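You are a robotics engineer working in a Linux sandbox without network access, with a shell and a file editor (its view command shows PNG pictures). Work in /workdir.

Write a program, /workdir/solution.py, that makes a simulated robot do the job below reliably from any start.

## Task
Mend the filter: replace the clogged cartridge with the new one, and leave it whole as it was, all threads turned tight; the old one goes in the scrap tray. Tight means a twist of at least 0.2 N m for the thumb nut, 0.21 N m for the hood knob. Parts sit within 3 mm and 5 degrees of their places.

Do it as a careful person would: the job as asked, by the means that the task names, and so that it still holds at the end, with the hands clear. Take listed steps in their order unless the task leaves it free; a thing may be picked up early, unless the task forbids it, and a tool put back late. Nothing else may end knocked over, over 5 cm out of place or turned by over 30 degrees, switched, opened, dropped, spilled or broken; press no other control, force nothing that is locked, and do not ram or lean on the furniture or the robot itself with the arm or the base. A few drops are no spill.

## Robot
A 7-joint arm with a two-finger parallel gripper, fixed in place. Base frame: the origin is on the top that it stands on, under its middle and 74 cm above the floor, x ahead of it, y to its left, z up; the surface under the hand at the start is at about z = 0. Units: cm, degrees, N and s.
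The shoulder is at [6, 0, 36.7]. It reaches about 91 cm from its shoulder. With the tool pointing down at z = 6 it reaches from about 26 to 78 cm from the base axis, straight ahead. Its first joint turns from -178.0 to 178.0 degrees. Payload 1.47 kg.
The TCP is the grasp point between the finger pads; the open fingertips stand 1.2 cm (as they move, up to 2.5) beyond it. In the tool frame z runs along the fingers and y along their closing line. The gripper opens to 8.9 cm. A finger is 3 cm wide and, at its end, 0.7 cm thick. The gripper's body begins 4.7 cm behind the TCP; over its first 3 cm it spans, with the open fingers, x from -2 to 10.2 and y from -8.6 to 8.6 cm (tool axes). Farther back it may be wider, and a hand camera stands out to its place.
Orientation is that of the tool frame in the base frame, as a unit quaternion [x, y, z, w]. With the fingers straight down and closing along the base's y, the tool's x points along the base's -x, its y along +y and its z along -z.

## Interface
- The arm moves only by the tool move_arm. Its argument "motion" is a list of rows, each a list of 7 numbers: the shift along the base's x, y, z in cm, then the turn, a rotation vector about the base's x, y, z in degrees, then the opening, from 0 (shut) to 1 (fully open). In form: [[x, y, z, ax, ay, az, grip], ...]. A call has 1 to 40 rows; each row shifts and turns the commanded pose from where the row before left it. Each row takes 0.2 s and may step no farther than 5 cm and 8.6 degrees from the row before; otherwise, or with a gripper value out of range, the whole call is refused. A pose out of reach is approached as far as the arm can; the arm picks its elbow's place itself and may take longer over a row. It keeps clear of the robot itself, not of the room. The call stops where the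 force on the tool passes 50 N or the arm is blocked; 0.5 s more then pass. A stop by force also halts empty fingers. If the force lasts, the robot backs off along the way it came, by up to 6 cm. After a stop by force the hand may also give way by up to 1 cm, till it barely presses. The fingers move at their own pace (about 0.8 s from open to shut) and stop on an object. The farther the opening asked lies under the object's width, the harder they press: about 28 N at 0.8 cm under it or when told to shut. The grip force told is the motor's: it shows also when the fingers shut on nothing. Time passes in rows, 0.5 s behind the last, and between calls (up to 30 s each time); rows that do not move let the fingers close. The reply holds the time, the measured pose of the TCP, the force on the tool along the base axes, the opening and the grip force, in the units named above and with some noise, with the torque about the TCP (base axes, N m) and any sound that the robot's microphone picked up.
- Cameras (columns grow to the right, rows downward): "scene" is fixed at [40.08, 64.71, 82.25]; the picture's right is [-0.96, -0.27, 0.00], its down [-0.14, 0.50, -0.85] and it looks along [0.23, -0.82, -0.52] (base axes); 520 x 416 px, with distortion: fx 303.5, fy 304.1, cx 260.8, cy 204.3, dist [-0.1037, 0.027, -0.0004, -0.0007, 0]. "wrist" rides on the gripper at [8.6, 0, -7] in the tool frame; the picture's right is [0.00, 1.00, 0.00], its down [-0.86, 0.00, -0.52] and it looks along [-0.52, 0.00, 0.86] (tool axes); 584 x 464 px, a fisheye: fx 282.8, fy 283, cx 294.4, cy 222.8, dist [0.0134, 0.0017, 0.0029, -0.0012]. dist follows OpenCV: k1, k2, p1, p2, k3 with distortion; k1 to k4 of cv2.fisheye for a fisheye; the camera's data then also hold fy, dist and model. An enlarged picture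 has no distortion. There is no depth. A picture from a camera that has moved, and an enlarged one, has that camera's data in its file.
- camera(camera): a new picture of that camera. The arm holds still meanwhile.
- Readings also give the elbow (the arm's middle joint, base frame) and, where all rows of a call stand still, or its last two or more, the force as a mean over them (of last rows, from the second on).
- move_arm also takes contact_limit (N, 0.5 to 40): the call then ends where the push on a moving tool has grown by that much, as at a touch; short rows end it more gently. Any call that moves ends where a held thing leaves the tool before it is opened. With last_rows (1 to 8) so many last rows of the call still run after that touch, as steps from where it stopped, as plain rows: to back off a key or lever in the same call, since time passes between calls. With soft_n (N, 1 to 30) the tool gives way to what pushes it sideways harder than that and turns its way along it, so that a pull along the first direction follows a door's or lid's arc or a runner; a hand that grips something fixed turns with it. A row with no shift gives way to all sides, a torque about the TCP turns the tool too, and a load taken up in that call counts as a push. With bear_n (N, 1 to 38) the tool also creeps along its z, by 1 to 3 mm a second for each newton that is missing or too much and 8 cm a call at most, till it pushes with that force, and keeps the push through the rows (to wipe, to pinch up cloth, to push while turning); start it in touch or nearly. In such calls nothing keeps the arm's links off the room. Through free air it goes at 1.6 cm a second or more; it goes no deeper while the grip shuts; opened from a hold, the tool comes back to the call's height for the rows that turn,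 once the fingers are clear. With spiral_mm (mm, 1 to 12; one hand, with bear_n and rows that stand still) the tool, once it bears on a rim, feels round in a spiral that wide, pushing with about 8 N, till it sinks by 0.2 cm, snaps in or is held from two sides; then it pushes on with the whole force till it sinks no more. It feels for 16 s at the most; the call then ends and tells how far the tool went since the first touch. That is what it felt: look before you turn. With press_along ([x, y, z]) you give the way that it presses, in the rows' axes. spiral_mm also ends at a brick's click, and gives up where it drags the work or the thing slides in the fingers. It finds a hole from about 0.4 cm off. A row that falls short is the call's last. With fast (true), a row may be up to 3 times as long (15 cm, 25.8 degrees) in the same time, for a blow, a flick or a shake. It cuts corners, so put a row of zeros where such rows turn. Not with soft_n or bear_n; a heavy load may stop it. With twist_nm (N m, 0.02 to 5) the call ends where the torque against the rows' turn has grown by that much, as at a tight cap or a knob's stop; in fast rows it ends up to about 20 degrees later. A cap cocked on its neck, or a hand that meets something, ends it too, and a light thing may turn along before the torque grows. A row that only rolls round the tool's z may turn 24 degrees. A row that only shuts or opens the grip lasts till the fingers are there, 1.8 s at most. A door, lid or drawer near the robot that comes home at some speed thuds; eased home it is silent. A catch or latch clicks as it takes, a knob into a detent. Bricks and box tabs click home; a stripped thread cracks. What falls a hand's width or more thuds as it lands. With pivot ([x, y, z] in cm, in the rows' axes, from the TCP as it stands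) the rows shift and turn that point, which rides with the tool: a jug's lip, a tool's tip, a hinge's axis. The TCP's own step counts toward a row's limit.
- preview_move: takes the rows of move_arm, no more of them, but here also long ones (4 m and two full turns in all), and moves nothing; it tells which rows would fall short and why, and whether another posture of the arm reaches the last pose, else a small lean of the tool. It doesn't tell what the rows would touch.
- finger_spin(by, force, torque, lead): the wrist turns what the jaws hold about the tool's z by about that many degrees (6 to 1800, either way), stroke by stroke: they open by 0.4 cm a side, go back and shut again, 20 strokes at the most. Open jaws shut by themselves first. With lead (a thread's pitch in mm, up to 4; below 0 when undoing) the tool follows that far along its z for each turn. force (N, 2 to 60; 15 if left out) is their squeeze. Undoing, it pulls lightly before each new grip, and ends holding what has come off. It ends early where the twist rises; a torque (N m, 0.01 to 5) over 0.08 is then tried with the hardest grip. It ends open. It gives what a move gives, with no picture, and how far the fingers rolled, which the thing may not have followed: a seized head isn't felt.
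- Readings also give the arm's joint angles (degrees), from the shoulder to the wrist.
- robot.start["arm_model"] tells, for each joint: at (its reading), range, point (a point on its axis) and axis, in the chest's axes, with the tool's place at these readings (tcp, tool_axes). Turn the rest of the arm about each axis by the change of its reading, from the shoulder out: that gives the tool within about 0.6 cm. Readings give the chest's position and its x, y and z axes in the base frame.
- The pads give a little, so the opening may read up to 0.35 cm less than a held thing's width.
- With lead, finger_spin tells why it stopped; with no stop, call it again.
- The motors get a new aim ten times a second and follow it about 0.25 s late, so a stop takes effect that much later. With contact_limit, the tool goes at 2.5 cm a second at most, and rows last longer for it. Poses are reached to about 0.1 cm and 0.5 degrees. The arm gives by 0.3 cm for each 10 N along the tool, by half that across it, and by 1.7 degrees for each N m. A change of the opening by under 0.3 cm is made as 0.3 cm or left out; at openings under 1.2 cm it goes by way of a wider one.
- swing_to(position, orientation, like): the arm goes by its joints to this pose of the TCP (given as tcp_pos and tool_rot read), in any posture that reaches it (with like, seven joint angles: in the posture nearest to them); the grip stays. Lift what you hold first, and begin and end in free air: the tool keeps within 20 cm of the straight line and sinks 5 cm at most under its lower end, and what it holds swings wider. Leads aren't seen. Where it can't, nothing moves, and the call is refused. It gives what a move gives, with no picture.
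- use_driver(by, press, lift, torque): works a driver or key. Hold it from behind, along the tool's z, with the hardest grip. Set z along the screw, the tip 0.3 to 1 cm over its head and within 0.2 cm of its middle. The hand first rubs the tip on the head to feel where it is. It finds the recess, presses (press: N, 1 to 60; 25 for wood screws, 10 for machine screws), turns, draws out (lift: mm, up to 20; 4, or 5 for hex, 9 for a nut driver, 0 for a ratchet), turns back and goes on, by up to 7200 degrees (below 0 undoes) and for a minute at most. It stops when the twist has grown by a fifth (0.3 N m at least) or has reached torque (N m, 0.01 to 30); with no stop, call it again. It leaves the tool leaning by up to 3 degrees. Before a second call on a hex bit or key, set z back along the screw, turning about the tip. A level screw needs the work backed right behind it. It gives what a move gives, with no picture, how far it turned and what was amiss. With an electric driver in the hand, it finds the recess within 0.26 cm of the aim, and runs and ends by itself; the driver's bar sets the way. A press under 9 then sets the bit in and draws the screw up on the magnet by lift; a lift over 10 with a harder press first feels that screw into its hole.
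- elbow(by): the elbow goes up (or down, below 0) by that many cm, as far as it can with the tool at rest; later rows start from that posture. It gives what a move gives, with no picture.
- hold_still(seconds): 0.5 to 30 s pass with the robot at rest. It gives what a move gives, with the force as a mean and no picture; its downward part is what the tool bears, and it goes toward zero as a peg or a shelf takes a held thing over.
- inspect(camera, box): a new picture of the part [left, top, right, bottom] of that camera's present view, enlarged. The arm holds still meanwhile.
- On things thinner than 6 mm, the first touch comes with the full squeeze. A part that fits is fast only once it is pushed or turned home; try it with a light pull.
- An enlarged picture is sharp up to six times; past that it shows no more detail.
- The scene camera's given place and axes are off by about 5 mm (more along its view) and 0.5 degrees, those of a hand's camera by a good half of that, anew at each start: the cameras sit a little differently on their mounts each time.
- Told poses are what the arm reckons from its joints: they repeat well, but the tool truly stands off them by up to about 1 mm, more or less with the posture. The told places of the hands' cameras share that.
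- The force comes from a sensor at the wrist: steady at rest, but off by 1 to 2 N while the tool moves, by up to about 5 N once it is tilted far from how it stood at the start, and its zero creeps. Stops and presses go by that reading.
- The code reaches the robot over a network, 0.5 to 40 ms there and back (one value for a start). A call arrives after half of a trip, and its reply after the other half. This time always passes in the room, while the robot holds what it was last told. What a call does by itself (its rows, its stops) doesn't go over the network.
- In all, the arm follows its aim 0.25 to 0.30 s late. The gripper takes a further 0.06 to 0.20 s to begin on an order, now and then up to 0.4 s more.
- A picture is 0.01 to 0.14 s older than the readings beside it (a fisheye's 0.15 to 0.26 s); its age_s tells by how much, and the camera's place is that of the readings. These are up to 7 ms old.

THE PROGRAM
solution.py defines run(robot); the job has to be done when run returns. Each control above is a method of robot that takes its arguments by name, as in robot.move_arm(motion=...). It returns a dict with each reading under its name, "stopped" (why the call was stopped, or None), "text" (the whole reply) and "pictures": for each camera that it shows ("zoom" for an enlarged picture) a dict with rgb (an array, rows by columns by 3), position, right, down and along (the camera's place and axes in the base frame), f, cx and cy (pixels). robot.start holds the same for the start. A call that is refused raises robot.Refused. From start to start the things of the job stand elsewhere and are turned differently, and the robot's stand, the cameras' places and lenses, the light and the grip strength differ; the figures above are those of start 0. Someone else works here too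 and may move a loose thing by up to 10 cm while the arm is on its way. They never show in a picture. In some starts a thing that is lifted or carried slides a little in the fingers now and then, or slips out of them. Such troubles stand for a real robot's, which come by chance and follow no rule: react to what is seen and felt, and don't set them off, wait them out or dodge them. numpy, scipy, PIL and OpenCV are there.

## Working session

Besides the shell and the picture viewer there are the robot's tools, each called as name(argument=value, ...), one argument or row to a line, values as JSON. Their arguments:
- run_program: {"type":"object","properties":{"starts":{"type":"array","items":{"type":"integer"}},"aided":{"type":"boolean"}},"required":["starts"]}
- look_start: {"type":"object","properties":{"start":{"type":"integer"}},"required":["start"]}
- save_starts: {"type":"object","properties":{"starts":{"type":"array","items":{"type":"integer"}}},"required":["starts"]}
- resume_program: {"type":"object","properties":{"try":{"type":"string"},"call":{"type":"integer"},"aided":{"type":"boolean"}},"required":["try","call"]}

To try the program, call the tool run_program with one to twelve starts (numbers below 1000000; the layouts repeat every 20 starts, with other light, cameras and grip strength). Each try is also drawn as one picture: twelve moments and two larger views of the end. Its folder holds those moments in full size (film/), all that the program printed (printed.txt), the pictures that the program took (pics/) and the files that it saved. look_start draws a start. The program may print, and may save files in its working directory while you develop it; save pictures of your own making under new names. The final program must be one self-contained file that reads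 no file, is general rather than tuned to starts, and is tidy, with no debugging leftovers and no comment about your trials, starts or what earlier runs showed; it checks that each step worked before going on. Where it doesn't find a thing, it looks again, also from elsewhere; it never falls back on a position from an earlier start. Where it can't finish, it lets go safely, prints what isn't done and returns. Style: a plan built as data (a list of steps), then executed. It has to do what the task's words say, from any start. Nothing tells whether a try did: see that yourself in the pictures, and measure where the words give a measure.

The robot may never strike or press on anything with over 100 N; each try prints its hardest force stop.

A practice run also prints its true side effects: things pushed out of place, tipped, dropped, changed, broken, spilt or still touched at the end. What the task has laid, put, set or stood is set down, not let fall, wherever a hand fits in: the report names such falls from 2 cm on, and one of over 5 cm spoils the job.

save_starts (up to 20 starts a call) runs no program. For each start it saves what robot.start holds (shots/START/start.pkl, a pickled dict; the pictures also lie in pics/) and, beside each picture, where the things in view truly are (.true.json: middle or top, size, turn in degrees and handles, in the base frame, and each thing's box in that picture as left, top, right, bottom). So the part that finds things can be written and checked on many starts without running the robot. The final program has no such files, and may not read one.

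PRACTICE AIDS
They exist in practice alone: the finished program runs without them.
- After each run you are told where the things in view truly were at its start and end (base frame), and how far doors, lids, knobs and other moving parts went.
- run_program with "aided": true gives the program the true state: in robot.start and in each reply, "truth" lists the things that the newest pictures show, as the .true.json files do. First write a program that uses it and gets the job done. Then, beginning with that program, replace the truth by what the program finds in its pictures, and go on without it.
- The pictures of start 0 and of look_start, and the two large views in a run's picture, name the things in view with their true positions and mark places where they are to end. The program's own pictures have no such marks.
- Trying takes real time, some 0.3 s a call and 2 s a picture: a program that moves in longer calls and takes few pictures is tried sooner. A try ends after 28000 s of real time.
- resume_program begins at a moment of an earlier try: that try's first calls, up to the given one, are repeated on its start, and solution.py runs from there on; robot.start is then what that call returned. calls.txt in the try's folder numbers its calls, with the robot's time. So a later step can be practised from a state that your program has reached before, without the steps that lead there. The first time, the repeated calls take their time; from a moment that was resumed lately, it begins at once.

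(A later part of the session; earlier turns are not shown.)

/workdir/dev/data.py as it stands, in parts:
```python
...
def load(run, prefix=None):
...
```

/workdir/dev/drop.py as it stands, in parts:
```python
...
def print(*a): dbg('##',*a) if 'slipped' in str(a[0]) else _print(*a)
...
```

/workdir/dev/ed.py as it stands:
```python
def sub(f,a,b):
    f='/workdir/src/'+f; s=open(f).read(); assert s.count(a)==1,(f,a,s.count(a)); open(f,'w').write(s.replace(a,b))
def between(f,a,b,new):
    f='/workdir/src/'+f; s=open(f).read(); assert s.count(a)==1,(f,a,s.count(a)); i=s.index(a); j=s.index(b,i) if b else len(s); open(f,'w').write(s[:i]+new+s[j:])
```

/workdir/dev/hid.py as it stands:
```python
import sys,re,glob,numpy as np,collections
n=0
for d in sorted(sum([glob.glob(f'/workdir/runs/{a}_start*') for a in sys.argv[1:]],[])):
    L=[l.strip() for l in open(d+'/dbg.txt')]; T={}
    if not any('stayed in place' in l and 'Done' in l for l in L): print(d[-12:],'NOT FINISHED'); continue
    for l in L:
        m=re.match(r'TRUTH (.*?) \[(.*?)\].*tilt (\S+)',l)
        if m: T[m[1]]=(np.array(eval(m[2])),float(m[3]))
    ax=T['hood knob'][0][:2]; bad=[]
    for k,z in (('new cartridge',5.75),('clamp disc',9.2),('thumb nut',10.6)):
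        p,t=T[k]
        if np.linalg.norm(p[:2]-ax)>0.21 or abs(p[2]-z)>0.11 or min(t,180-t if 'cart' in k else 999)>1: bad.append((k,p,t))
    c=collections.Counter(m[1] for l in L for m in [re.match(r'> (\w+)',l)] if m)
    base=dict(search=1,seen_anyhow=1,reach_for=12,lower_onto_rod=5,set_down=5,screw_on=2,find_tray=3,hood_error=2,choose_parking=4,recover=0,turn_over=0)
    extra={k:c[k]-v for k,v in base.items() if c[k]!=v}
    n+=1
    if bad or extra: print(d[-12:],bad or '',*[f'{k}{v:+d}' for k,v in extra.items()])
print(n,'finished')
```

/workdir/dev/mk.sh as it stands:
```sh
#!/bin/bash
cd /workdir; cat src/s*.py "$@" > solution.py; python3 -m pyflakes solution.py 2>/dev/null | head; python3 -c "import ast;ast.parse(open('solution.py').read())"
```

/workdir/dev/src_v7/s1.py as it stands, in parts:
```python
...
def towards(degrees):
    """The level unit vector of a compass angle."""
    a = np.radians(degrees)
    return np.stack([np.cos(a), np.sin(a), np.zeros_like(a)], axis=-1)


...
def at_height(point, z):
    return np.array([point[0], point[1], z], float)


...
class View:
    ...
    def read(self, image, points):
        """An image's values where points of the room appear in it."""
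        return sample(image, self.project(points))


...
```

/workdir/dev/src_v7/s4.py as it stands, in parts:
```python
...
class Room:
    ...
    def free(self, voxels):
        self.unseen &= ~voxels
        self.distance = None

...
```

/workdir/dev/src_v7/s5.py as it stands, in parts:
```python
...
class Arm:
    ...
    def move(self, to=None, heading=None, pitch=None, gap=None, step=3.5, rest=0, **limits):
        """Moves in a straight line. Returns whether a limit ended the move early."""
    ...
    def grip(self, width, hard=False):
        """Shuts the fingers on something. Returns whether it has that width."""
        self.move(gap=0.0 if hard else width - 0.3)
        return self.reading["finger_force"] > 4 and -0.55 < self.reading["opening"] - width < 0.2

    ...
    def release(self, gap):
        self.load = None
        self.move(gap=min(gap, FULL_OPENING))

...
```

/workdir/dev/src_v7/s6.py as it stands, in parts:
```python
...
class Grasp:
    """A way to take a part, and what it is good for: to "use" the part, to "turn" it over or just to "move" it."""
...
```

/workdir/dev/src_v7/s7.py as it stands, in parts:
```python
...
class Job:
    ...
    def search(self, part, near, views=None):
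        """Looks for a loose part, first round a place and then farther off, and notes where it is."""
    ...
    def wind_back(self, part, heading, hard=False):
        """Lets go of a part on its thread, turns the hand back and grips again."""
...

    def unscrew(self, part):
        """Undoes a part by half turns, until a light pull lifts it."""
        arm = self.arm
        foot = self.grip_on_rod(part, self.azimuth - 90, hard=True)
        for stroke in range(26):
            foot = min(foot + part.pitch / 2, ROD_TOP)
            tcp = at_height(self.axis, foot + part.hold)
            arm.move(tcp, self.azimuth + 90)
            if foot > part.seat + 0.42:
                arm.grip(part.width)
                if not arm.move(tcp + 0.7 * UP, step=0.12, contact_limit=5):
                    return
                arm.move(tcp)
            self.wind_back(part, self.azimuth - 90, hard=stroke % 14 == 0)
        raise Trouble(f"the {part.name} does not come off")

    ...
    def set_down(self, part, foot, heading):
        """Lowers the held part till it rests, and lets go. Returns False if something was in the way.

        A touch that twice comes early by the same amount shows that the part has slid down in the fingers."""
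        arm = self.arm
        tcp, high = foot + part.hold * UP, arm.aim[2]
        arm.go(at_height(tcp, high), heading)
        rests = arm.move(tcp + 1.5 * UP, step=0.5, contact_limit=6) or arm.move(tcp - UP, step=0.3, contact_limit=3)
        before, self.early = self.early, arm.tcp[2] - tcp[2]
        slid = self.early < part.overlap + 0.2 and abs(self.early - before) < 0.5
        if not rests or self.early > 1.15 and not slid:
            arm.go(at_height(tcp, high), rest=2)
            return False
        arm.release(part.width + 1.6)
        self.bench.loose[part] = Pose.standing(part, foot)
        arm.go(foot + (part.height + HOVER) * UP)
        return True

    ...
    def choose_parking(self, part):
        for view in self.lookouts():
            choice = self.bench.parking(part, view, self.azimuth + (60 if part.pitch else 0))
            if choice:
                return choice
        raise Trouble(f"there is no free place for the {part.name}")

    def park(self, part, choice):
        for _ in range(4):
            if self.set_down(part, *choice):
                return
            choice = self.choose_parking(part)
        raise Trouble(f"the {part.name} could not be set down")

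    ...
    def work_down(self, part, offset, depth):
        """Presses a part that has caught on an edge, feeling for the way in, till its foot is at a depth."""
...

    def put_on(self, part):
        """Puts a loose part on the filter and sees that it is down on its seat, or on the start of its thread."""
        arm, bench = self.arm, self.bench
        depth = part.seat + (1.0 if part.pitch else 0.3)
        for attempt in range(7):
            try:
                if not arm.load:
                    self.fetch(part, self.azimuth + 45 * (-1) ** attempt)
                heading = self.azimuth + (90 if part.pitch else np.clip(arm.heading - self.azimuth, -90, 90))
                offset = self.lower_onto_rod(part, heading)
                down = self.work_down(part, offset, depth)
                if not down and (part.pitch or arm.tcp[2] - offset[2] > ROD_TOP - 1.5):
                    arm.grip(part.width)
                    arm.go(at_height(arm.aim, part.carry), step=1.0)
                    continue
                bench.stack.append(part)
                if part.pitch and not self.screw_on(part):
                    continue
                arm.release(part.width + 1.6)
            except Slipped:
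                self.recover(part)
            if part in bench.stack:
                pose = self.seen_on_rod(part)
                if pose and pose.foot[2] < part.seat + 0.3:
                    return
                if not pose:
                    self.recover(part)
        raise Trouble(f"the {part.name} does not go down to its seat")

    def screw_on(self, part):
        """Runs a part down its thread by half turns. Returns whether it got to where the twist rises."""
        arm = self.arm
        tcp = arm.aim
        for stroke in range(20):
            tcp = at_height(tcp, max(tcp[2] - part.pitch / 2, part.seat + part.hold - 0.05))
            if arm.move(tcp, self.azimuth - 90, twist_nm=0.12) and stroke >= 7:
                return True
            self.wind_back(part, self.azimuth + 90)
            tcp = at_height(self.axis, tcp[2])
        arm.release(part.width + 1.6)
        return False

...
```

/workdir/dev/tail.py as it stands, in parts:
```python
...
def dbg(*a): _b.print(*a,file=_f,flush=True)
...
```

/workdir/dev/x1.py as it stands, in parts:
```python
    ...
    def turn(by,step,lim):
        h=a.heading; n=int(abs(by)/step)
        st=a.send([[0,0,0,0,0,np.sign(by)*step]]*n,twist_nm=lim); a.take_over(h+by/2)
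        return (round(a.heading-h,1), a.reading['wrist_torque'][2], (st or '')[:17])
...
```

resume_program(
  try="047_start171",
  call=485,
  aided=true,
)

```text
start 171: the program ran to its end; ended at 753 s after 2 calls; force stops 1, the hardest at 50 N; side effects: mf knob is still touched; picture: runs/052_start171/film.png
truly, at the start (base frame, cm): new cartridge middle [63.8, -21.0, 2.8], turned -167.0 degrees; filter hood middle [46.0, -17.0, 7.6], turned 180.0 degrees; hood knob middle [46.0, -17.0, 13.1], turned 180.0 degrees; scrap top [29.5, -15.5, 0.4], turned 180.0 degrees; scrap tray middle [29.5, -15.5, 1.5], turned 180.0 degrees
truly, at the end (base frame, cm): filter hood middle [46.0, -17.0, 7.6], turned -177.0 degrees; hood knob middle [45.3, -17.8, 13.7], turned -23.0 degrees; clogged cartridge middle [29.2, -15.4, 3.2], turned 178.0 degrees; scrap top [29.5, -15.5, 0.4], turned 180.0 degrees; scrap tray middle [29.5, -15.5, 1.5], turned 180.0 degrees; leaflet middle [14.8, -39.4, 13.3], turned 168.0 degrees
['clock: 753.0', 'tcp_pos: [45.73, -16.86, 15.55]', 'tool_rot: [0.821, 0.571, -0.005, -0.008]', 'opening: 3.09', 'stops so far: 1, the hardest at 50 N']
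wrist hood knob [45.3, -17.8, 13.7] 49
wrist leaflet [14.8, -39.4, 13.3] 0
scene hood knob [45.3, -17.8, 13.7] 49
scene leaflet [14.8, -39.4, 13.3] 0
```

resume_program(
  try="047_start171",
  call=486,
  aided=true,
)

```text
start 171: the program ran to its end; ended at 758 s after 2 calls; force stops 0; side effects: none; picture: runs/053_start171/film.png
truly, at the start (base frame, cm): new cartridge middle [63.8, -21.0, 2.8], turned -167.0 degrees; filter hood middle [46.0, -17.0, 7.6], turned 180.0 degrees; hood knob middle [46.0, -17.0, 13.1], turned 180.0 degrees; scrap top [29.5, -15.5, 0.4], turned 180.0 degrees; scrap tray middle [29.5, -15.5, 1.5], turned 180.0 degrees
truly, at the end (base frame, cm): filter hood middle [46.0, -17.0, 7.6], turned -177.0 degrees; hood knob middle [26.5, -30.3, 1.0], turned 12.0 degrees; clogged cartridge middle [29.2, -15.4, 3.2], turned 178.0 degrees; scrap top [29.5, -15.5, 0.4], turned 180.0 degrees; scrap tray middle [29.5, -15.5, 1.5], turned 180.0 degrees; leaflet middle [14.8, -39.4, 13.3], turned 168.0 degrees
['clock: 758.2', 'tcp_pos: [46.05, -17.05, 15.59]', 'tool_rot: [-0.572, 0.82, -0.001, 0.0]', 'opening: 2.91', 'heard: thud', 'stops so far: 1, the hardest at 50 N']
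wrist hood knob [26.5, -30.3, 1.0] 180
wrist leaflet [14.8, -39.4, 13.3] 0
scene hood knob [26.5, -30.3, 1.0] 180
scene leaflet [14.8, -39.4, 13.3] 0
```

```bash
cd /workdir; cat > solution.py <<'EOF'
def run(robot):
    r = robot.start
    print([l for l in r["text"].split("\n") if l.startswith(("clock", "tcp_pos", "stop", "opening", "tool_rot", "wrist", "finger")) or "heard" in l])
    for t in robot.inspect(camera="wrist", box=[214, 170, 374, 330]).get("truth") or []:
        if t["name"] in ("hood knob", "filter hood"):
            print(t["name"], t.get("centre"), t.get("tilt"), t.get("yaw"))
EOF
```

```text
(no output)
```

resume_program(
  try="047_start171",
  call=480,
  aided=true,
)

```text
start 171: the program ran to its end; ended at 743 s after 1 calls; force stops 0; side effects: mf knob is still touched; picture: runs/054_start171/film.png
truly, at the start (base frame, cm): new cartridge middle [63.8, -21.0, 2.8], turned -167.0 degrees; filter hood middle [46.0, -17.0, 7.6], turned 180.0 degrees; hood knob middle [46.0, -17.0, 13.1], turned 180.0 degrees; scrap top [29.5, -15.5, 0.4], turned 180.0 degrees; scrap tray middle [29.5, -15.5, 1.5], turned 180.0 degrees
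truly, at the end (base frame, cm): filter hood middle [46.0, -17.0, 7.6], turned -179.0 degrees; thumb nut middle [46.0, -17.0, 10.6], turned 4.0 degrees; hood knob middle [46.0, -17.2, 14.8], turned 85.0 degrees; clogged cartridge middle [29.2, -15.4, 3.2], turned 178.0 degrees; scrap top [29.5, -15.5, 0.4], turned 180.0 degrees; scrap tray middle [29.5, -15.5, 1.5], turned 180.0 degrees; leaflet middle [14.8, -39.4, 13.3], turned 168.0 degrees
['clock: 743.4', 'tcp_pos: [46.06, -17.04, 16.63]', 'tool_rot: [0.821, 0.571, 0.001, 0.0]', 'wrist_force: [0.3, 0.4, 0.2]', 'wrist_torque: [-0.06, 0.04, 0.01]', 'opening: 3.09', 'finger_force: 16.2']
filter hood [46.0, -17.0, 7.6] 0 -179.0
hood knob [46.0, -17.2, 14.8] 0 85.0
```

resume_program(
  try="047_start171",
  call=481,
  aided=true,
)

```text
start 171: the program ran to its end; ended at 745 s after 1 calls; force stops 1, the hardest at 50 N; side effects: mf knob is still touched; picture: runs/055_start171/film.png
truly, at the start (base frame, cm): new cartridge middle [63.8, -21.0, 2.8], turned -167.0 degrees; filter hood middle [46.0, -17.0, 7.6], turned 180.0 degrees; hood knob middle [46.0, -17.0, 13.1], turned 180.0 degrees; scrap top [29.5, -15.5, 0.4], turned 180.0 degrees; scrap tray middle [29.5, -15.5, 1.5], turned 180.0 degrees
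truly, at the end (base frame, cm): filter hood middle [46.0, -17.0, 7.6], turned -179.0 degrees; thumb nut middle [46.0, -17.0, 10.6], turned 4.0 degrees; hood knob middle [45.9, -17.1, 13.9], turned 84.0 degrees; clogged cartridge middle [29.2, -15.4, 3.2], turned 178.0 degrees; scrap top [29.5, -15.5, 0.4], turned 180.0 degrees; scrap tray middle [29.5, -15.5, 1.5], turned 180.0 degrees; leaflet middle [14.8, -39.4, 13.3], turned 168.0 degrees
['clock: 745.2', 'tcp_pos: [46.06, -16.8, 15.66]', 'tool_rot: [0.821, 0.571, 0.004, -0.003]', 'wrist_force: [0.5, 0.0, 0.0]', 'wrist_torque: [-0.02, 0.09, 0.0]', 'opening: 3.09', 'finger_force: 16.2', 'stops so far: 1, the hardest at 50 N', 'stopped in row 7: the force on the tool passed its limit at 50 N (the readings are from after the stop); the commanded pose is now the measured one']
filter hood [46.0, -17.0, 7.6] 0 -179.0
hood knob [45.9, -17.1, 13.9] 0 84.0
```

resume_program(
  try="047_start171",
  call=482,
  aided=true,
)

```text
start 171: the program ran to its end; ended at 748 s after 1 calls; force stops 1, the hardest at 50 N; side effects: mf knob is still touched; picture: runs/056_start171/film.png
truly, at the start (base frame, cm): new cartridge middle [63.8, -21.0, 2.8], turned -167.0 degrees; filter hood middle [46.0, -17.0, 7.6], turned 180.0 degrees; hood knob middle [46.0, -17.0, 13.1], turned 180.0 degrees; scrap top [29.5, -15.5, 0.4], turned 180.0 degrees; scrap tray middle [29.5, -15.5, 1.5], turned 180.0 degrees
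truly, at the end (base frame, cm): filter hood middle [46.0, -17.0, 7.6], turned -179.0 degrees; thumb nut middle [46.0, -17.0, 10.6], turned 4.0 degrees; hood knob middle [46.2, -16.4, 13.9], turned -96.0 degrees; clogged cartridge middle [29.2, -15.4, 3.2], turned 178.0 degrees; scrap top [29.5, -15.5, 0.4], turned 180.0 degrees; scrap tray middle [29.5, -15.5, 1.5], turned 180.0 degrees; leaflet middle [14.8, -39.4, 13.3], turned 168.0 degrees
['clock: 748.4', 'tcp_pos: [46.08, -16.8, 15.6]', 'tool_rot: [-0.571, 0.821, -0.002, -0.001]', 'wrist_force: [0.1, -0.1, 0.4]', 'wrist_torque: [0.02, 0.02, 0.01]', 'opening: 3.09', 'finger_force: 16.2', 'stops so far: 1, the hardest at 50 N']
filter hood [46.0, -17.0, 7.6] 0 -179.0
hood knob [46.2, -16.4, 13.9] 1 -96.0
```

```bash
cd /workdir; cp dev/solution_clean_v7.py solution.py; python3 dev/ih.py >/dev/null; cat > dev/ih2.py <<'EOF'
import pickle,numpy as np
R=pickle.load(open('/tmp/ih.pkl','rb'))
for name,h,hold in (('hood knob',0.95,2.9),('thumb nut',0.7,2.8)):
    r=[x for x in R if x[1]==name and np.isfinite(x[11][0]) and x[4]>0.4]
    tx=np.array([x[11][0] for x in r]); tz=np.array([x[11][2]+h for x in r]); g=np.array([x[2] for x in r])
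    zs=np.array([x[3][2] for x in r])
    print(name,len(r),'truth x mean %.3f sd %.3f; y sd %.3f; z-g mean %.2f sd %.2f'%(tx.mean(),tx.std(),np.std([x[11][1] for x in r]),np.median(tz-g),(tz-g).std()))
    est={'none':(0*tx,zs),'free':([x[5][0] for x in r],[x[5][2] for x in r]),'flat':([x[7][0] for x in r],[x[7][2] for x in r]),'known':([x[9][0] for x in r],g)}
    for lim in (0.15,0.2,0.25):
        x=np.clip(np.array(est['flat'][0]),-lim,lim); est['flatclip%.2f'%lim]=(x,zs-0.95*x)
    for k in (0.5,0.7):
        x=np.clip(np.array(est['flat'][0]),-0.3,0.3)*k; est['flat*%.1f'%k]=(x,zs-0.95*x)
        x=np.clip(np.array(est['free'][0]),-0.3,0.3)*k; est['free*%.1f'%k]=(x,zs-0.95*x)
    for k,(x,z) in est.items():
        e=np.array(x)-tx; ez=np.array(z)-tz
        print('  %-14s x err mean %.3f sd %.3f max %.2f | z err mean %.3f sd %.3f max %.2f'%(k,e.mean(),e.std(),abs(e).max(),ez.mean(),ez.std(),abs(ez).max()))
EOF
python3 dev/ih2.py
```

```text
hood knob 89 truth x mean -0.005 sd 0.083; y sd 0.043; z-g mean -0.03 sd 1.34
  none           x err mean 0.005 sd 0.083 max 0.20 | z err mean 0.023 sd 0.117 max 0.25
  free           x err mean 0.009 sd 0.131 max 0.44 | z err mean 0.034 sd 0.122 max 0.48
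  flat           x err mean -0.004 sd 0.103 max 0.27 | z err mean 0.037 sd 0.111 max 0.24
  known          x err mean 0.005 sd 0.075 max 0.21 | z err mean 0.166 sd 1.339 max 12.72
  flatclip0.15   x err mean 0.005 sd 0.088 max 0.27 | z err mean 0.023 sd 0.097 max 0.22
  flatclip0.20   x err mean 0.001 sd 0.095 max 0.27 | z err mean 0.027 sd 0.098 max 0.22
  flatclip0.25   x err mean -0.002 sd 0.100 max 0.27 | z err mean 0.029 sd 0.100 max 0.22
  flat*0.5       x err mean 0.001 sd 0.068 max 0.20 | z err mean 0.027 sd 0.091 max 0.21
  free*0.5       x err mean 0.010 sd 0.070 max 0.22 | z err mean 0.018 sd 0.093 max 0.23
  flat*0.7       x err mean -0.001 sd 0.078 max 0.23 | z err mean 0.028 sd 0.090 max 0.19
  free*0.7       x err mean 0.011 sd 0.083 max 0.25 | z err mean 0.017 sd 0.096 max 0.23
thumb nut 88 truth x mean -0.053 sd 0.087; y sd 0.041; z-g mean -0.02 sd 0.07
  none           x err mean 0.053 sd 0.087 max 0.27 | z err mean 0.012 sd 0.083 max 0.23
  free           x err mean -0.147 sd 0.225 max 0.73 | z err mean 0.197 sd 0.184 max 0.69
  flat           x err mean -0.137 sd 0.152 max 0.61 | z err mean 0.192 sd 0.130 max 0.67
  known          x err mean 0.048 sd 0.099 max 0.48 | z err mean 0.006 sd 0.072 max 0.35
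  flatclip0.15   x err mean -0.059 sd 0.100 max 0.29 | z err mean 0.119 sd 0.086 max 0.33
  flatclip0.20   x err mean -0.083 sd 0.106 max 0.30 | z err mean 0.142 sd 0.090 max 0.37
  flatclip0.25   x err mean -0.100 sd 0.114 max 0.35 | z err mean 0.158 sd 0.094 max 0.42
  flat*0.5       x err mean -0.029 sd 0.092 max 0.24 | z err mean 0.091 sd 0.076 max 0.32
  free*0.5       x err mean -0.021 sd 0.106 max 0.29 | z err mean 0.082 sd 0.092 max 0.32
  flat*0.7       x err mean -0.063 sd 0.102 max 0.30 | z err mean 0.122 sd 0.083 max 0.38
  free*0.7       x err mean -0.050 sd 0.124 max 0.35 | z err mean 0.110 sd 0.107 max 0.38
```

```bash
cd /workdir; cat > dev/ih3.py <<'EOF'
import pickle,numpy as np,re
R=pickle.load(open('/tmp/ih.pkl','rb'))
for name in ('hood knob','thumb nut'):
    rows=[]
    for x in R:
        if x[1]!=name or not np.isfinite(x[11][0]) or x[4]<0.4: continue
        L=[l.strip() for l in open(f'/workdir/runs/{x[0]}/dbg.txt')]
        I=[i for i,l in enumerate(L) if l.startswith('> in_hand '+name)]
        if len(I)!=1: continue
        i=I[0]
        j=max(k for k in range(i) if L[k].startswith('< reach_for'))
        k=max(k for k in range(j) if L[k].startswith('< locate'))
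        p=np.array([float(v) for v in re.search(r'@\[(.*?)\]',L[k])[1].split()])
        def rd(l):
            m=re.search(r'\[(.*?)\] h(\S+)',l); return np.array(eval(m[1])),np.radians(float(m[2]))
        t,h=rd(L[j-1]); a=np.array([np.cos(h),np.sin(h),0])
        rows.append(((p-t)@a,x[11][0],x[7][0],x[3][2]-x[2],x[12][0]))
    r=np.array(rows); print(name,len(r),'pred sd %.3f'%r[:,0].std(),'corr',np.round(np.corrcoef(r.T)[1],2),'resid sd %.3f'%(r[:,1]-r[:,0]).std(),'mean %.3f'%(r[:,1]-r[:,0]).mean())
    A=np.c_[r[:,0],np.clip(r[:,2],-.3,.3),np.ones(len(r))]; c=np.linalg.lstsq(A,r[:,1],rcond=None)[0]; print(c,(A@c-r[:,1]).std())
EOF
python3 dev/ih3.py
python3 - <<'EOF'
import glob,re,collections
for name in ('hood knob','thumb nut'):
    c=collections.Counter()
    for d in glob.glob('/workdir/runs/04[0-5]_start*'):
        L=[l.strip() for l in open(d+'/dbg.txt')]
        for i,l in enumerate(L):
            if l.startswith('> screw_on '+name):
                j=next(k for k in range(i,len(L)) if L[k].startswith(('< screw_on','> recover')))
                c[sum('twist_nm' in x for x in L[i:j])]+=1
    print(name,sorted(c.items()))
EOF
```

```text
hood knob 87 pred sd 0.041 corr [0.38 1.   0.61 0.7  0.46] resid sd 0.078 mean -0.002
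[ 0.36246201  0.35145005 -0.00046078] 0.06529210753895928
thumb nut 88 pred sd 0.036 corr [0.49 1.   0.27 0.51 0.39] resid sd 0.076 mean -0.052
[ 1.12242589  0.08706368 -0.03711932] 0.07549751884878307
hood knob [(1, 1), (10, 1), (12, 42), (13, 20), (14, 1)]
thumb nut [(12, 26), (13, 37), (14, 1)]
```

```bash
cd /workdir; python3 - <<'EOF'
import glob,re,collections
for d in glob.glob('/workdir/runs/04[0-5]_start*')+glob.glob('/workdir/runs/03[3-9]_start*'):
    try: L=[l.strip() for l in open(d+'/dbg.txt')]
    except: continue
    for i,l in enumerate(L):
        if l.startswith('> screw_on '):
            j=next((k for k in range(i,len(L)) if L[k].startswith(('< screw_on','> recover'))),len(L))
            n=sum('twist_nm' in x for x in L[i:j])
            if n<12 or 'False' in L[j]:
                print(d[-13:],l,n,L[j])
                if n<3: print('\n'.join('   '+x[:190] for x in L[i-8:i+7]))
EOF
python3 - <<'EOF'
exec(open('/workdir/dev/ed.py').read())
sub('s7.py','''    def unscrew(self, part):
        """Undoes a part by half turns, until a light pull lifts it."""
''','''    def comes_free(self, part):
        """Whether a light pull lifts the held part off its thread. If not, the hand goes back."""
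        arm, tcp = self.arm, self.arm.aim
        arm.grip(part.width)
        if not arm.move(tcp + 0.7 * UP, step=0.12, contact_limit=5):
            return True
        arm.move(tcp)
        return False

    def unscrew(self, part):
        """Undoes a part by half turns, until it comes free."""
''')
sub('s7.py','''            tcp = at_height(self.axis, foot + part.hold)
            arm.move(tcp, self.azimuth + 90)
            if foot > part.seat + 0.42:
                arm.grip(part.width)
                if not arm.move(tcp + 0.7 * UP, step=0.12, contact_limit=5):
                    return
                arm.move(tcp)
''','''            arm.move(at_height(self.axis, foot + part.hold), self.azimuth + 90)
            if foot > part.seat + 0.42 and self.comes_free(part):
                return
''')
sub('s7.py','''                down = self.work_down(part, offset, depth)
                if not down and (part.pitch or arm.tcp[2] - offset[2] > ROD_TOP - 1.5):
                    arm.grip(part.width)
                    arm.go(at_height(arm.aim, part.carry), step=1.0)
                    continue
''','''                down = self.work_down(part, offset, depth) and (not part.pitch or self.start_thread(part))
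                if not down and (part.pitch or arm.tcp[2] - offset[2] > ROD_TOP - 1.5):
                    self.take_back(part)
                    continue
''')
sub('s7.py','''    def put_on(self, part):
''','''    def start_thread(self, part):
        """Gives the held part its first half turn. Returns whether the thread has caught it."""
        arm = self.arm
        arm.move(arm.aim - part.pitch / 2 * UP, self.azimuth - 90, twist_nm=0.12)
        return not self.comes_free(part)

    def take_back(self, part):
        """Lifts a part that did not go on. One with a thread is set down, to be gripped afresh in its middle."""
        arm = self.arm
        arm.grip(part.width)
        arm.go(at_height(arm.aim, part.carry), step=1.0)
        if part.pitch:
            self.park(part, self.choose_parking(part))

    def put_on(self, part):
''')
between('s7.py','''        tcp = arm.aim
        for stroke in range(20):''','''        arm.release(part.width + 1.6)
        return False''','''        z = arm.aim[2]
        for stroke in range(20):
            self.wind_back(part, self.azimuth + 90)
            z = max(z - part.pitch / 2, part.seat + part.hold - 0.05)
            if arm.move(at_height(self.axis, z), self.azimuth - 90, twist_nm=0.12) and stroke >= 6:
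                return True
''')
EOF
sed -n '/def start_thread/,/def tighten/p' src/s7.py; dev/mk.sh dev/tail.py
```

```text
/043_start131 > screw_on hood knob 1 > recover hood knob
   = fit_shifted (d knob@[ 46.14 -17.04  13.51] lean 0/125, 0.76, 120)
   = fit_shifted (d knob@[ 46.19 -16.9   13.65] lean 1/-127, 0.72, 120)
   < in_hand ([ 0.   -0.    3.77], 0.00)
   . 558 t852 [46.1, -17.01, 17.93] h70 p-0.1 F [0.3, -1.0, 0.2] Tz 0.02 o 3.17 17.9
   . 559 t854 [46.02, -17.01, 16.82] h70 p-0.2 F [-4.6, 0.4, 6.7] Tz 0.03 o 2.8 8.6 contact_limit=6 stopped in row 9: the force on the tool changed by
   < lower_onto_rod [ 0.   -0.    3.77]
   > work_down hood knob [ 0.   -0.    3.77] 13.10
   < work_down True
   > screw_on hood knob
   . 560 t857 [46.1, -17.13, 16.75] h-111 p0.2 F [-3.1, -2.1, 5.8] Tz 0.06 o 3.07 1.7 twist_nm=0.12
   > recover hood knob
   ## The hood knob slipped out of the fingers; looking for it.
   . 562 t860 [46.09, -16.98, 20.76] h-110 p0.2 F [0.1, -1.0, 0.5] Tz 0.02 o 3.01 0.2
   > seen_on_rod hood knob
   . 563 t862 [46.13, -17.05, 20.78] h-110 p-0.2 F [0.3, -1.6, 0.5] Tz 0.02 o 8.88 0.1
/041_start106 > screw_on hood knob 10 < screw_on True
    def start_thread(self, part):
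        """Gives the held part its first half turn. Returns whether the thread has caught it."""
        arm = self.arm
        arm.move(arm.aim - part.pitch / 2 * UP, self.azimuth - 90, twist_nm=0.12)
        return not self.comes_free(part)

    def take_back(self, part):
        """Lifts a part that did not go on. One with a thread is set down, to be gripped afresh in its middle."""
        arm = self.arm
        arm.grip(part.width)
        arm.go(at_height(arm.aim, part.carry), step=1.0)
        if part.pitch:
            self.park(part, self.choose_parking(part))

    def put_on(self, part):
        """Puts a loose part on the filter and sees that it is down on its seat, or on the start of its thread."""
        arm, bench = self.arm, self.bench
        depth = part.seat + (1.0 if part.pitch else 0.3)
        for attempt in range(7):
            try:
                if not arm.load:
                    self.fetch(part, self.azimuth + 45 * (-1) ** attempt)
                heading = self.azimuth + (90 if part.pitch else np.clip(arm.heading - self.azimuth, -90, 90))
                offset = self.lower_onto_rod(part, heading)
                down = self.work_down(part, offset, depth) and (not part.pitch or self.start_thread(part))
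                if not down and (part.pitch or arm.tcp[2] - offset[2] > ROD_TOP - 1.5):
                    self.take_back(part)
                    continue
                bench.stack.append(part)
                if part.pitch and not self.screw_on(part):
                    continue
                arm.release(part.width + 1.6)
            except Slipped:
                self.recover(part)
            if part in bench.stack:
                pose = self.seen_on_rod(part)
                if pose and pose.foot[2] < part.seat + 0.3:
                    return
                if not pose:
                    self.recover(part)
        raise Trouble(f"the {part.name} does not go down to its seat")

    def screw_on(self, part):
        """Runs a part down its thread by half turns. Returns whether it got to where the twist rises."""
        arm = self.arm
        z = arm.aim[2]
        for stroke in range(20):
            self.wind_back(part, self.azimuth + 90)
            z = max(z - part.pitch / 2, part.seat + part.hold - 0.05)
            if arm.move(at_height(self.axis, z), self.azimuth - 90, twist_nm=0.12) and stroke >= 6:
                return True
        arm.release(part.width + 1.6)
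        return False

    def tighten(self, part):
```

run_program(
  starts=[183,184,185,186,187,188],
  aided=true,
)

```text
start 183: the program ran to its end; ended at 913 s after 594 calls; force stops 0; side effects: none; picture: runs/057_start183/film.png
truly, at the start (base frame, cm): new cartridge middle [46.8, -7.8, 2.8], turned -89.0 degrees; filter hood middle [41.0, -17.0, 7.6], turned -180.0 degrees; hood knob middle [41.0, -17.0, 13.1], turned -180.0 degrees; scrap top [24.5, -15.5, 0.4], turned -180.0 degrees
truly, at the end (base frame, cm): filter hood middle [41.0, -17.0, 7.6], turned 179.0 degrees; hood knob middle [41.0, -17.0, 13.1], turned 53.0 degrees; clogged cartridge middle [24.3, -15.3, 3.2], turned -179.0 degrees; scrap top [24.5, -15.5, 0.4], turned 180.0 degrees; scrap tray middle [24.5, -15.5, 1.5], turned 180.0 degrees; leaflet middle [16.2, -34.6, 13.3], turned 179.0 degrees
The thumb nut slipped out of the fingers; looking for it.

start 184: the program ran to its end; ended at 929 s after 605 calls; force stops 0; side effects: none; picture: runs/057_start184/film.png
truly, at the start (base frame, cm): new cartridge middle [37.4, -43.1, 2.8], turned -167.0 degrees; filter hood middle [43.1, -33.2, 7.6], turned -45.0 degrees; hood knob middle [43.1, -33.2, 13.1], turned -45.0 degrees; scrap top [53.7, -46.0, 0.4], turned -45.0 degrees
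truly, at the end (base frame, cm): filter hood middle [43.1, -33.2, 7.6], turned -45.0 degrees; hood knob middle [43.1, -33.2, 13.1], turned 156.0 degrees; clogged cartridge middle [54.2, -46.1, 3.2], turned -166.0 degrees; scrap top [53.7, -46.0, 0.4], turned -45.0 degrees; scrap tray middle [53.7, -46.0, 1.5], turned -45.0 degrees; leaflet middle [78.6, -42.4, 13.3], turned -44.0 degrees

start 185: the program ran to its end; ended at 1325 s after 821 calls; force stops 0; side effects: none; picture: runs/057_start185/film.png
truly, at the start (base frame, cm): new cartridge middle [60.2, -17.0, 2.8], turned 104.0 degrees; filter hood middle [46.0, -12.0, 7.6], turned 180.0 degrees; hood knob middle [46.0, -12.0, 13.1], turned 180.0 degrees; scrap top [29.5, -10.5, 0.4], turned 180.0 degrees; leaflet middle [18.1, -43.9, 13.3], turned 163.0 degrees; scrap tray middle [29.5, -10.5, 1.5], turned 180.0 degrees
truly, at the end (base frame, cm): filter hood middle [46.0, -12.0, 7.6], turned -180.0 degrees; hood knob middle [46.0, -12.0, 13.1], turned -138.0 degrees; clogged cartridge middle [29.2, -10.2, 3.2], turned 178.0 degrees; scrap top [29.5, -10.5, 0.4], turned 180.0 degrees; scrap tray middle [29.5, -10.5, 1.5], turned 180.0 degrees
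The hood knob slipped out of the fingers; looking for it.
The hood knob slipped out of the fingers; looking for it.

start 186: the program ran to its end; ended at 867 s after 575 calls; force stops 0; side effects: none; picture: runs/057_start186/film.png
truly, at the start (base frame, cm): new cartridge middle [64.0, -16.3, 2.8], turned -172.0 degrees; filter hood middle [46.0, -17.0, 7.6], turned 180.0 degrees; hood knob middle [46.0, -17.0, 13.1], turned 180.0 degrees; scrap top [29.5, -15.5, 0.4], turned 180.0 degrees; scrap tray middle [29.5, -15.5, 1.5], turned 180.0 degrees
truly, at the end (base frame, cm): filter hood middle [46.0, -17.0, 7.6], turned 179.0 degrees; hood knob middle [46.0, -17.0, 13.1], turned 13.0 degrees; clogged cartridge middle [29.2, -15.5, 3.2], turned -177.0 degrees; scrap top [29.5, -15.5, 0.4], turned 180.0 degrees; scrap tray middle [29.5, -15.5, 1.5], turned 180.0 degrees; leaflet middle [26.7, -48.2, 13.3], turned 169.0 degrees

start 187: the program ran to its end; ended at 1506 s after 913 calls; force stops 0; side effects: none; picture: runs/057_start187/film.png
truly, at the start (base frame, cm): new cartridge middle [52.0, 7.3, 2.8], turned -42.0 degrees; filter hood middle [51.0, -12.0, 7.6], turned -180.0 degrees; hood knob middle [51.0, -12.0, 13.1], turned -180.0 degrees; scrap top [34.5, -10.5, 0.4], turned -180.0 degrees; scrap tray middle [34.5, -10.5, 1.5], turned -180.0 degrees
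truly, at the end (base frame, cm): filter hood middle [51.0, -12.0, 7.6], turned 180.0 degrees; hood knob middle [51.0, -12.0, 13.1], turned 68.0 degrees; clogged cartridge middle [34.5, -9.7, 3.2], turned -167.0 degrees; scrap top [34.5, -10.5, 0.4], turned 180.0 degrees; scrap tray middle [34.5, -10.5, 1.5], turned 180.0 degrees; leaflet middle [20.8, -32.7, 13.3], turned -161.0 degrees
The thumb nut slipped out of the fingers; looking for it.
The thumb nut slipped out of the fingers; looking for it.
The thumb nut slipped out of the fingers; looking for it.

start 188: the program ran to its end; ended at 876 s after 585 calls; force stops 0; side effects: none; picture: runs/057_start188/film.png
truly, at the start (base frame, cm): new cartridge middle [41.9, 5.5, 2.8], turned -76.0 degrees; filter hood middle [51.0, -7.0, 7.6], turned 180.0 degrees; hood knob middle [51.0, -7.0, 13.1], turned 180.0 degrees; scrap top [34.5, -5.5, 0.4], turned 180.0 degrees; scrap tray middle [34.5, -5.5, 1.5], turned 180.0 degrees
truly, at the end (base frame, cm): filter hood middle [51.0, -7.0, 7.6], turned 180.0 degrees; hood knob middle [51.0, -7.0, 13.1], turned 71.0 degrees; clogged cartridge middle [34.2, -5.4, 3.2], turned 178.0 degrees; scrap top [34.5, -5.5, 0.4], turned 180.0 degrees; scrap tray middle [34.5, -5.5, 1.5], turned 180.0 degrees; leaflet middle [25.1, -31.9, 13.3], turned -174.0 degrees
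```

```bash
cd /workdir; python3 dev/hid.py 057; for d in runs/057_*; do echo $d $(grep -E "^ *< start_thread|> take_back|> recover" $d/dbg.txt | sed 's/^ *//' | tr '\n' ';'); done; grep -h -A8 "> start_thread" runs/057_start186/dbg.txt | sed 's/^ *//' | cut -c1-150; for s in 185 187; do echo == $s; grep -B4 "> recover" runs/057_start$s/dbg.txt | sed 's/^ *//' | cut -c1-175; done
```

```text
057_start183  search+1 seen_anyhow+1 recover+1
057_start184  seen_anyhow+1
057_start185  search+2 seen_anyhow+6 reach_for+5 set_down+1 choose_parking+2 recover+2 turn_over+4
057_start187  search+3 seen_anyhow+10 reach_for+6 recover+3 turn_over+2
6 finished
runs/057_start183 > recover thumb nut;< start_thread True;< start_thread True;
runs/057_start184 < start_thread True;< start_thread True;
runs/057_start185 > recover hood knob;> recover hood knob;< start_thread True;< start_thread True;
runs/057_start186 < start_thread True;< start_thread True;
runs/057_start187 > recover thumb nut;> recover thumb nut;> recover thumb nut;< start_thread True;< start_thread True;
runs/057_start188 < start_thread True;< start_thread True;
> start_thread thumb nut
. 361 t558 [45.97, -17.04, 13.31] h-110 p0.2 F [1.2, -0.2, -2.4] Tz 0.03 o 2.53 16.5 twist_nm=0.12 
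> comes_free thumb nut
. 362 t558 [45.97, -17.04, 13.31] h-110 p0.2 F [0.7, -0.3, -2.7] Tz 0.02 o 2.53 16.8 
. 363 t560 [45.97, -17.04, 13.31] h-110 p0.2 F [-0.2, 0.0, -0.2] Tz 0.02 o 2.53 16.5 contact_limit=5 stopped in row 3: the force on the tool changed b
. 364 t560 [45.97, -17.04, 13.31] h-110 p0.2 F [0.1, 0.1, 0.3] Tz 0.02 o 2.53 16.7 
< comes_free False
< start_thread True
> screw_on thumb nut
--
> start_thread hood knob
. 482 t737 [46.03, -16.96, 15.58] h-110 p-0.1 F [0.3, 0.5, 0.1] Tz 0.02 o 3.15 18.3 twist_nm=0.12 
> comes_free hood knob
. 483 t738 [46.03, -16.96, 15.58] h-110 p-0.1 F [0.3, 0.1, 0.3] Tz -0.02 o 3.15 18.4 
. 484 t739 [46.03, -16.96, 15.58] h-110 p-0.1 F [0.1, 0.1, 0.0] Tz -0.02 o 3.15 17.8 contact_limit=5 stopped in row 3: the force on the tool changed b
. 485 t740 [46.03, -16.96, 15.58] h-110 p-0.1 F [0.0, 0.0, 0.2] Tz -0.02 o 3.15 18.0 
< comes_free False
< start_thread True
> screw_on hood knob
== 185
> park hood knob ([44.16 -1.59  0.  ], 47.94)
> set_down hood knob [44.16 -1.59  0.  ] 47.94
. 132 t187 [44.12, -1.53, 17.35] h48 p0.2 F [0.2, -0.3, 0.0] Tz 0.0 o 3.13 17.6 
. 133 t191 [44.22, -1.52, 6.42] h48 p0.0 F [0.0, 0.3, 0.2] Tz 0.0 o 2.88 0.1 contact_limit=6 stopped in row 23: the held thing left the tool; t
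> recover hood knob
--
. 241 t387 [60.08, -6.9, 21.01] h-67 p70.0 F [-0.2, -0.1, 0.4] Tz 0.0 o 3.13 18.0 
. 242 t388 [60.14, -6.72, 20.97] h-67 p70.0 F [0.0, -0.2, 0.8] Tz -0.03 o 3.13 18.3 
. 243 t389 [60.03, -6.79, 21.08] h-67 p70.0 F [-0.3, -0.1, 0.7] Tz 0.01 o 3.13 18.1 
. 244 t396 [60.02, -6.84, 9.18] h-67 p70.1 F [-0.3, -0.2, 0.8] Tz 0.01 o 2.88 0.0 contact_limit=3 stopped in row 31: the held thing left the tool; t
> recover hood knob
== 187
. 371 t583 [60.36, -19.97, 2.86] h-49 p0.0 F [0.1, 0.7, -0.5] Tz 0.0 o 3.84 0.1 contact_limit=5 
. 372 t584 [60.35, -19.97, 2.86] h-49 p0.0 F [0.1, 0.7, -0.1] Tz -0.01 o 2.56 18.0 
< reach_for True
. 373 t586 [60.26, -19.91, 12.02] h-49 p0.1 F [0.1, 0.6, -0.6] Tz -0.01 o 2.24 0.0 stopped in row 4: the held thing left the tool; th
> recover thumb nut
--
. 455 t738 [55.84, -29.39, 2.85] h2 p0.1 F [-0.3, 0.8, -0.8] Tz 0.0 o 3.76 0.1 contact_limit=5 
. 456 t739 [55.79, -29.42, 2.86] h2 p-0.1 F [0.7, 0.2, 1.8] Tz 0.01 o 2.56 18.1 
< reach_for True
. 457 t741 [55.71, -29.4, 17.04] h2 p0.1 F [0.2, 0.8, -1.0] Tz 0.01 o 2.28 0.1 stopped in row 5: the held thing left the tool; th
> recover thumb nut
--
> turn_over mb nut@[ 61.93 -41.92   1.18] lean 90/-110 grasp [ 59.9 -44.    3. ] h35 w2.7 p35 turn0
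. 642 t1082 [59.9, -43.97, 17.1] h36 p34.9 F [0.6, 0.6, -1.3] Tz -0.04 o 1.44 17.4 
. 643 t1084 [59.88, -43.88, 29.93] h36 p34.8 F [0.7, 0.6, -1.1] Tz -0.03 o 1.44 17.8 
. 644 t1086 [55.3, -27.44, 29.89] h36 p16.7 F [0.7, 0.9, -1.0] Tz -0.02 o 1.2 0.0 stopped in row 6: the held thing left the tool; th heard: thud
> recover thumb nut
```

```bash
cd /workdir; cat > dev/offc.py <<'EOF'

# ======== dev: first pick of nut and knob from the bench is off-centre
_reach=Job.reach_for; _done=set()
def _off(self,part,grasp,hard=False):
    if part.pitch and part not in self.bench.stack and grasp.purpose=='use' and part not in _done and NEW in self.bench.stack:
        _done.add(part)
        k=int(abs(self.arm.robot.start['pictures']['wrist']['f'])*1000)+int(part.width*10)
        d=(0.2,0.27,0.33,0.42,-0.25,-0.35)[k%6]
        dbg('OFFSET',part.name,d)
        grasp=Grasp(grasp.tcp+d*towards(grasp.heading),grasp.heading,grasp.width)
    return _reach(self,part,grasp,hard)
Job.reach_for=_off
EOF
dev/mk.sh dev/tail.py dev/offc.py
```

```text
(no output)
```

run_program(
  starts=[189,190,191,192,193,194,195,196],
  aided=true,
)

```text
start 189: the program ran to its end; ended at 1140 s after 712 calls; force stops 0; side effects: none; picture: runs/058_start189/film.png
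truly, at the start (base frame, cm): new cartridge middle [55.8, -9.0, 2.8], turned 162.0 degrees; filter hood middle [46.0, -12.0, 7.6], turned 180.0 degrees; hood knob middle [46.0, -12.0, 13.1], turned 180.0 degrees; scrap top [29.5, -10.5, 0.4], turned 180.0 degrees; scrap tray middle [29.5, -10.5, 1.5], turned 180.0 degrees
truly, at the end (base frame, cm): filter hood middle [46.0, -12.1, 7.6], turned 180.0 degrees; hood knob middle [46.0, -12.0, 13.1], turned 50.0 degrees; clogged cartridge middle [29.2, -10.4, 3.2], turned -179.0 degrees; scrap top [29.5, -10.5, 0.4], turned 180.0 degrees; scrap tray middle [29.5, -10.5, 1.5], turned 180.0 degrees
The thumb nut slipped out of the fingers; looking for it.

start 190: the program ran to its end; ended at 1008 s after 641 calls; force stops 1, the hardest at 50 N; side effects: none; picture: runs/058_start190/film.png
truly, at the start (base frame, cm): new cartridge middle [59.3, -21.5, 2.8], turned 29.0 degrees; filter hood middle [46.0, -17.0, 7.6], turned 180.0 degrees; hood knob middle [46.0, -17.0, 13.1], turned 180.0 degrees; scrap top [29.5, -15.5, 0.4], turned 180.0 degrees
truly, at the end (base frame, cm): filter hood middle [46.0, -17.0, 7.6], turned 180.0 degrees; hood knob middle [46.0, -17.0, 13.1], turned 98.0 degrees; clogged cartridge middle [29.2, -15.2, 3.2], turned -176.0 degrees; scrap top [29.5, -15.5, 0.4], turned 180.0 degrees; scrap tray middle [29.5, -15.5, 1.5], turned 180.0 degrees; leaflet middle [22.2, -46.0, 13.3], turned -165.0 degrees

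start 191: the program ran to its end; ended at 528 s after 351 calls; force stops 0; side effects: none; picture: runs/058_start191/film.png
truly, at the start (base frame, cm): new cartridge middle [63.8, -21.0, 2.8], turned -167.0 degrees; filter hood middle [46.0, -17.0, 7.6], turned -180.0 degrees; hood knob middle [46.0, -17.0, 13.1], turned -180.0 degrees; scrap top [29.5, -15.5, 0.4], turned -180.0 degrees; scrap tray middle [29.5, -15.5, 1.5], turned -180.0 degrees
truly, at the end (base frame, cm): new cartridge middle [63.8, -21.0, 2.8], turned -167.0 degrees; clamp disc middle [55.9, -13.5, 0.7], turned -178.0 degrees; filter hood middle [54.7, -27.4, 4.6], turned 179.0 degrees; thumb nut middle [42.3, -7.2, 0.7], turned -63.0 degrees; hood knob middle [50.0, -5.8, 1.0], turned -39.0 degrees; clogged cartridge middle [46.0, -17.5, 6.6], turned -172.0 degrees; scrap top [29.5, -15.5, 0.4], turned -180.0 degrees; scrap tray middle [29.5, -15.5, 1.5], turned -180.0 degrees; leaflet middle [14.8, -39.4, 13.3], turned 168.0 degrees
The clogged cartridge slipped out of the fingers; looking for it.
Stopped: the clogged cartridge could not be gripped on the filter. Not done: put the clogged cartridge in the scrap tray; put on the new cartridge; put on the clamp disc; screw on the thumb nut; tighten the thumb nut; put on the hood; turn the hood as it was; screw on the hood knob; tighten the hood knob; see that the hood has stayed in place.

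start 192: the program ran to its end; ended at 1038 s after 682 calls; force stops 0; side effects: none; picture: runs/058_start192/film.png
truly, at the start (base frame, cm): new cartridge middle [75.4, 11.7, 2.8], turned 16.0 degrees; filter hood middle [56.0, -2.0, 7.6], turned -180.0 degrees; hood knob middle [56.0, -2.0, 13.1], turned -180.0 degrees; scrap top [39.5, -0.5, 0.4], turned -180.0 degrees; scrap tray middle [39.5, -0.5, 1.5], turned -180.0 degrees
truly, at the end (base frame, cm): filter hood middle [56.0, -2.0, 7.6], turned 180.0 degrees; hood knob middle [56.0, -2.0, 13.1], turned -88.0 degrees; clogged cartridge middle [39.3, 0.2, 3.2], turned -147.0 degrees; scrap top [39.5, -0.5, 0.4], turned -180.0 degrees; scrap tray middle [39.5, -0.5, 1.5], turned -180.0 degrees

start 193: the program ran to its end; ended at 1006 s after 637 calls; force stops 0; side effects: none; picture: runs/058_start193/film.png
truly, at the start (base frame, cm): new cartridge middle [62.4, -5.4, 2.8], turned 96.0 degrees; filter hood middle [51.0, 3.0, 7.6], turned 180.0 degrees; hood knob middle [51.0, 3.0, 13.1], turned 180.0 degrees; scrap top [34.5, 4.5, 0.4], turned 180.0 degrees; scrap tray middle [34.5, 4.5, 1.5], turned 180.0 degrees
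truly, at the end (base frame, cm): filter hood middle [51.0, 3.0, 7.6], turned -180.0 degrees; hood knob middle [51.0, 3.0, 13.1], turned 80.0 degrees; clogged cartridge middle [34.3, 4.4, 3.2], turned -176.0 degrees; scrap top [34.5, 4.5, 0.4], turned 180.0 degrees; scrap tray middle [34.5, 4.5, 1.5], turned 180.0 degrees; leaflet middle [25.2, -23.7, 13.3], turned -177.0 degrees

start 194: the program ran to its end; ended at 1069 s after 689 calls; force stops 0; side effects: none; picture: runs/058_start194/film.png
truly, at the start (base frame, cm): new cartridge middle [56.1, -15.2, 2.8], turned -157.0 degrees; filter hood middle [46.0, -7.0, 7.6], turned 180.0 degrees; hood knob middle [46.0, -7.0, 13.1], turned 180.0 degrees; scrap top [29.5, -5.5, 0.4], turned 180.0 degrees; leaflet middle [24.4, -41.8, 13.3], turned -172.0 degrees; scrap tray middle [29.5, -5.5, 1.5], turned 180.0 degrees
truly, at the end (base frame, cm): filter hood middle [45.9, -7.0, 7.6], turned 180.0 degrees; hood knob middle [46.0, -7.0, 13.1], turned 54.0 degrees; clogged cartridge middle [29.2, -5.7, 3.2], turned -177.0 degrees; scrap top [29.5, -5.5, 0.4], turned 180.0 degrees; scrap tray middle [29.5, -5.5, 1.5], turned 180.0 degrees

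start 195: the program ran to its end; ended at 919 s after 601 calls; force stops 0; side effects: none; picture: runs/058_start195/film.png
truly, at the start (base frame, cm): new cartridge middle [69.3, 15.8, 2.8], turned 120.0 degrees; filter hood middle [56.0, -2.0, 7.6], turned 180.0 degrees; hood knob middle [56.0, -2.0, 13.1], turned 180.0 degrees; scrap top [39.5, -0.5, 0.4], turned 180.0 degrees; scrap tray middle [39.5, -0.5, 1.5], turned 180.0 degrees; leaflet middle [32.7, -21.7, 13.3], turned 176.0 degrees
truly, at the end (base frame, cm): filter hood middle [56.0, -2.1, 7.6], turned -180.0 degrees; hood knob middle [56.0, -2.0, 13.1], turned 73.0 degrees; clogged cartridge middle [39.2, -0.6, 3.2], turned 175.0 degrees; scrap top [39.5, -0.5, 0.4], turned 180.0 degrees; scrap tray middle [39.5, -0.5, 1.5], turned 180.0 degrees; leaflet middle [32.7, -21.7, 13.3], turned 176.0 degrees

start 196: the program ran to its end; ended at 891 s after 574 calls; force stops 0; side effects: none; picture: runs/058_start196/film.png
truly, at the start (base frame, cm): new cartridge middle [49.2, -17.9, 2.8], turned 161.0 degrees; filter hood middle [46.0, -7.0, 7.6], turned -180.0 degrees; hood knob middle [46.0, -7.0, 13.1], turned -180.0 degrees; scrap top [29.5, -5.5, 0.4], turned -180.0 degrees; leaflet middle [18.7, -36.3, 13.3], turned 164.0 degrees; scrap tray middle [29.5, -5.5, 1.5], turned -180.0 degrees
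truly, at the end (base frame, cm): filter hood middle [46.0, -7.0, 7.6], turned -179.0 degrees; hood knob middle [46.0, -7.0, 13.1], turned 68.0 degrees; clogged cartridge middle [29.1, -5.7, 3.2], turned 179.0 degrees; scrap top [29.5, -5.5, 0.4], turned -180.0 degrees; scrap tray middle [29.5, -5.5, 1.5], turned -180.0 degrees
```

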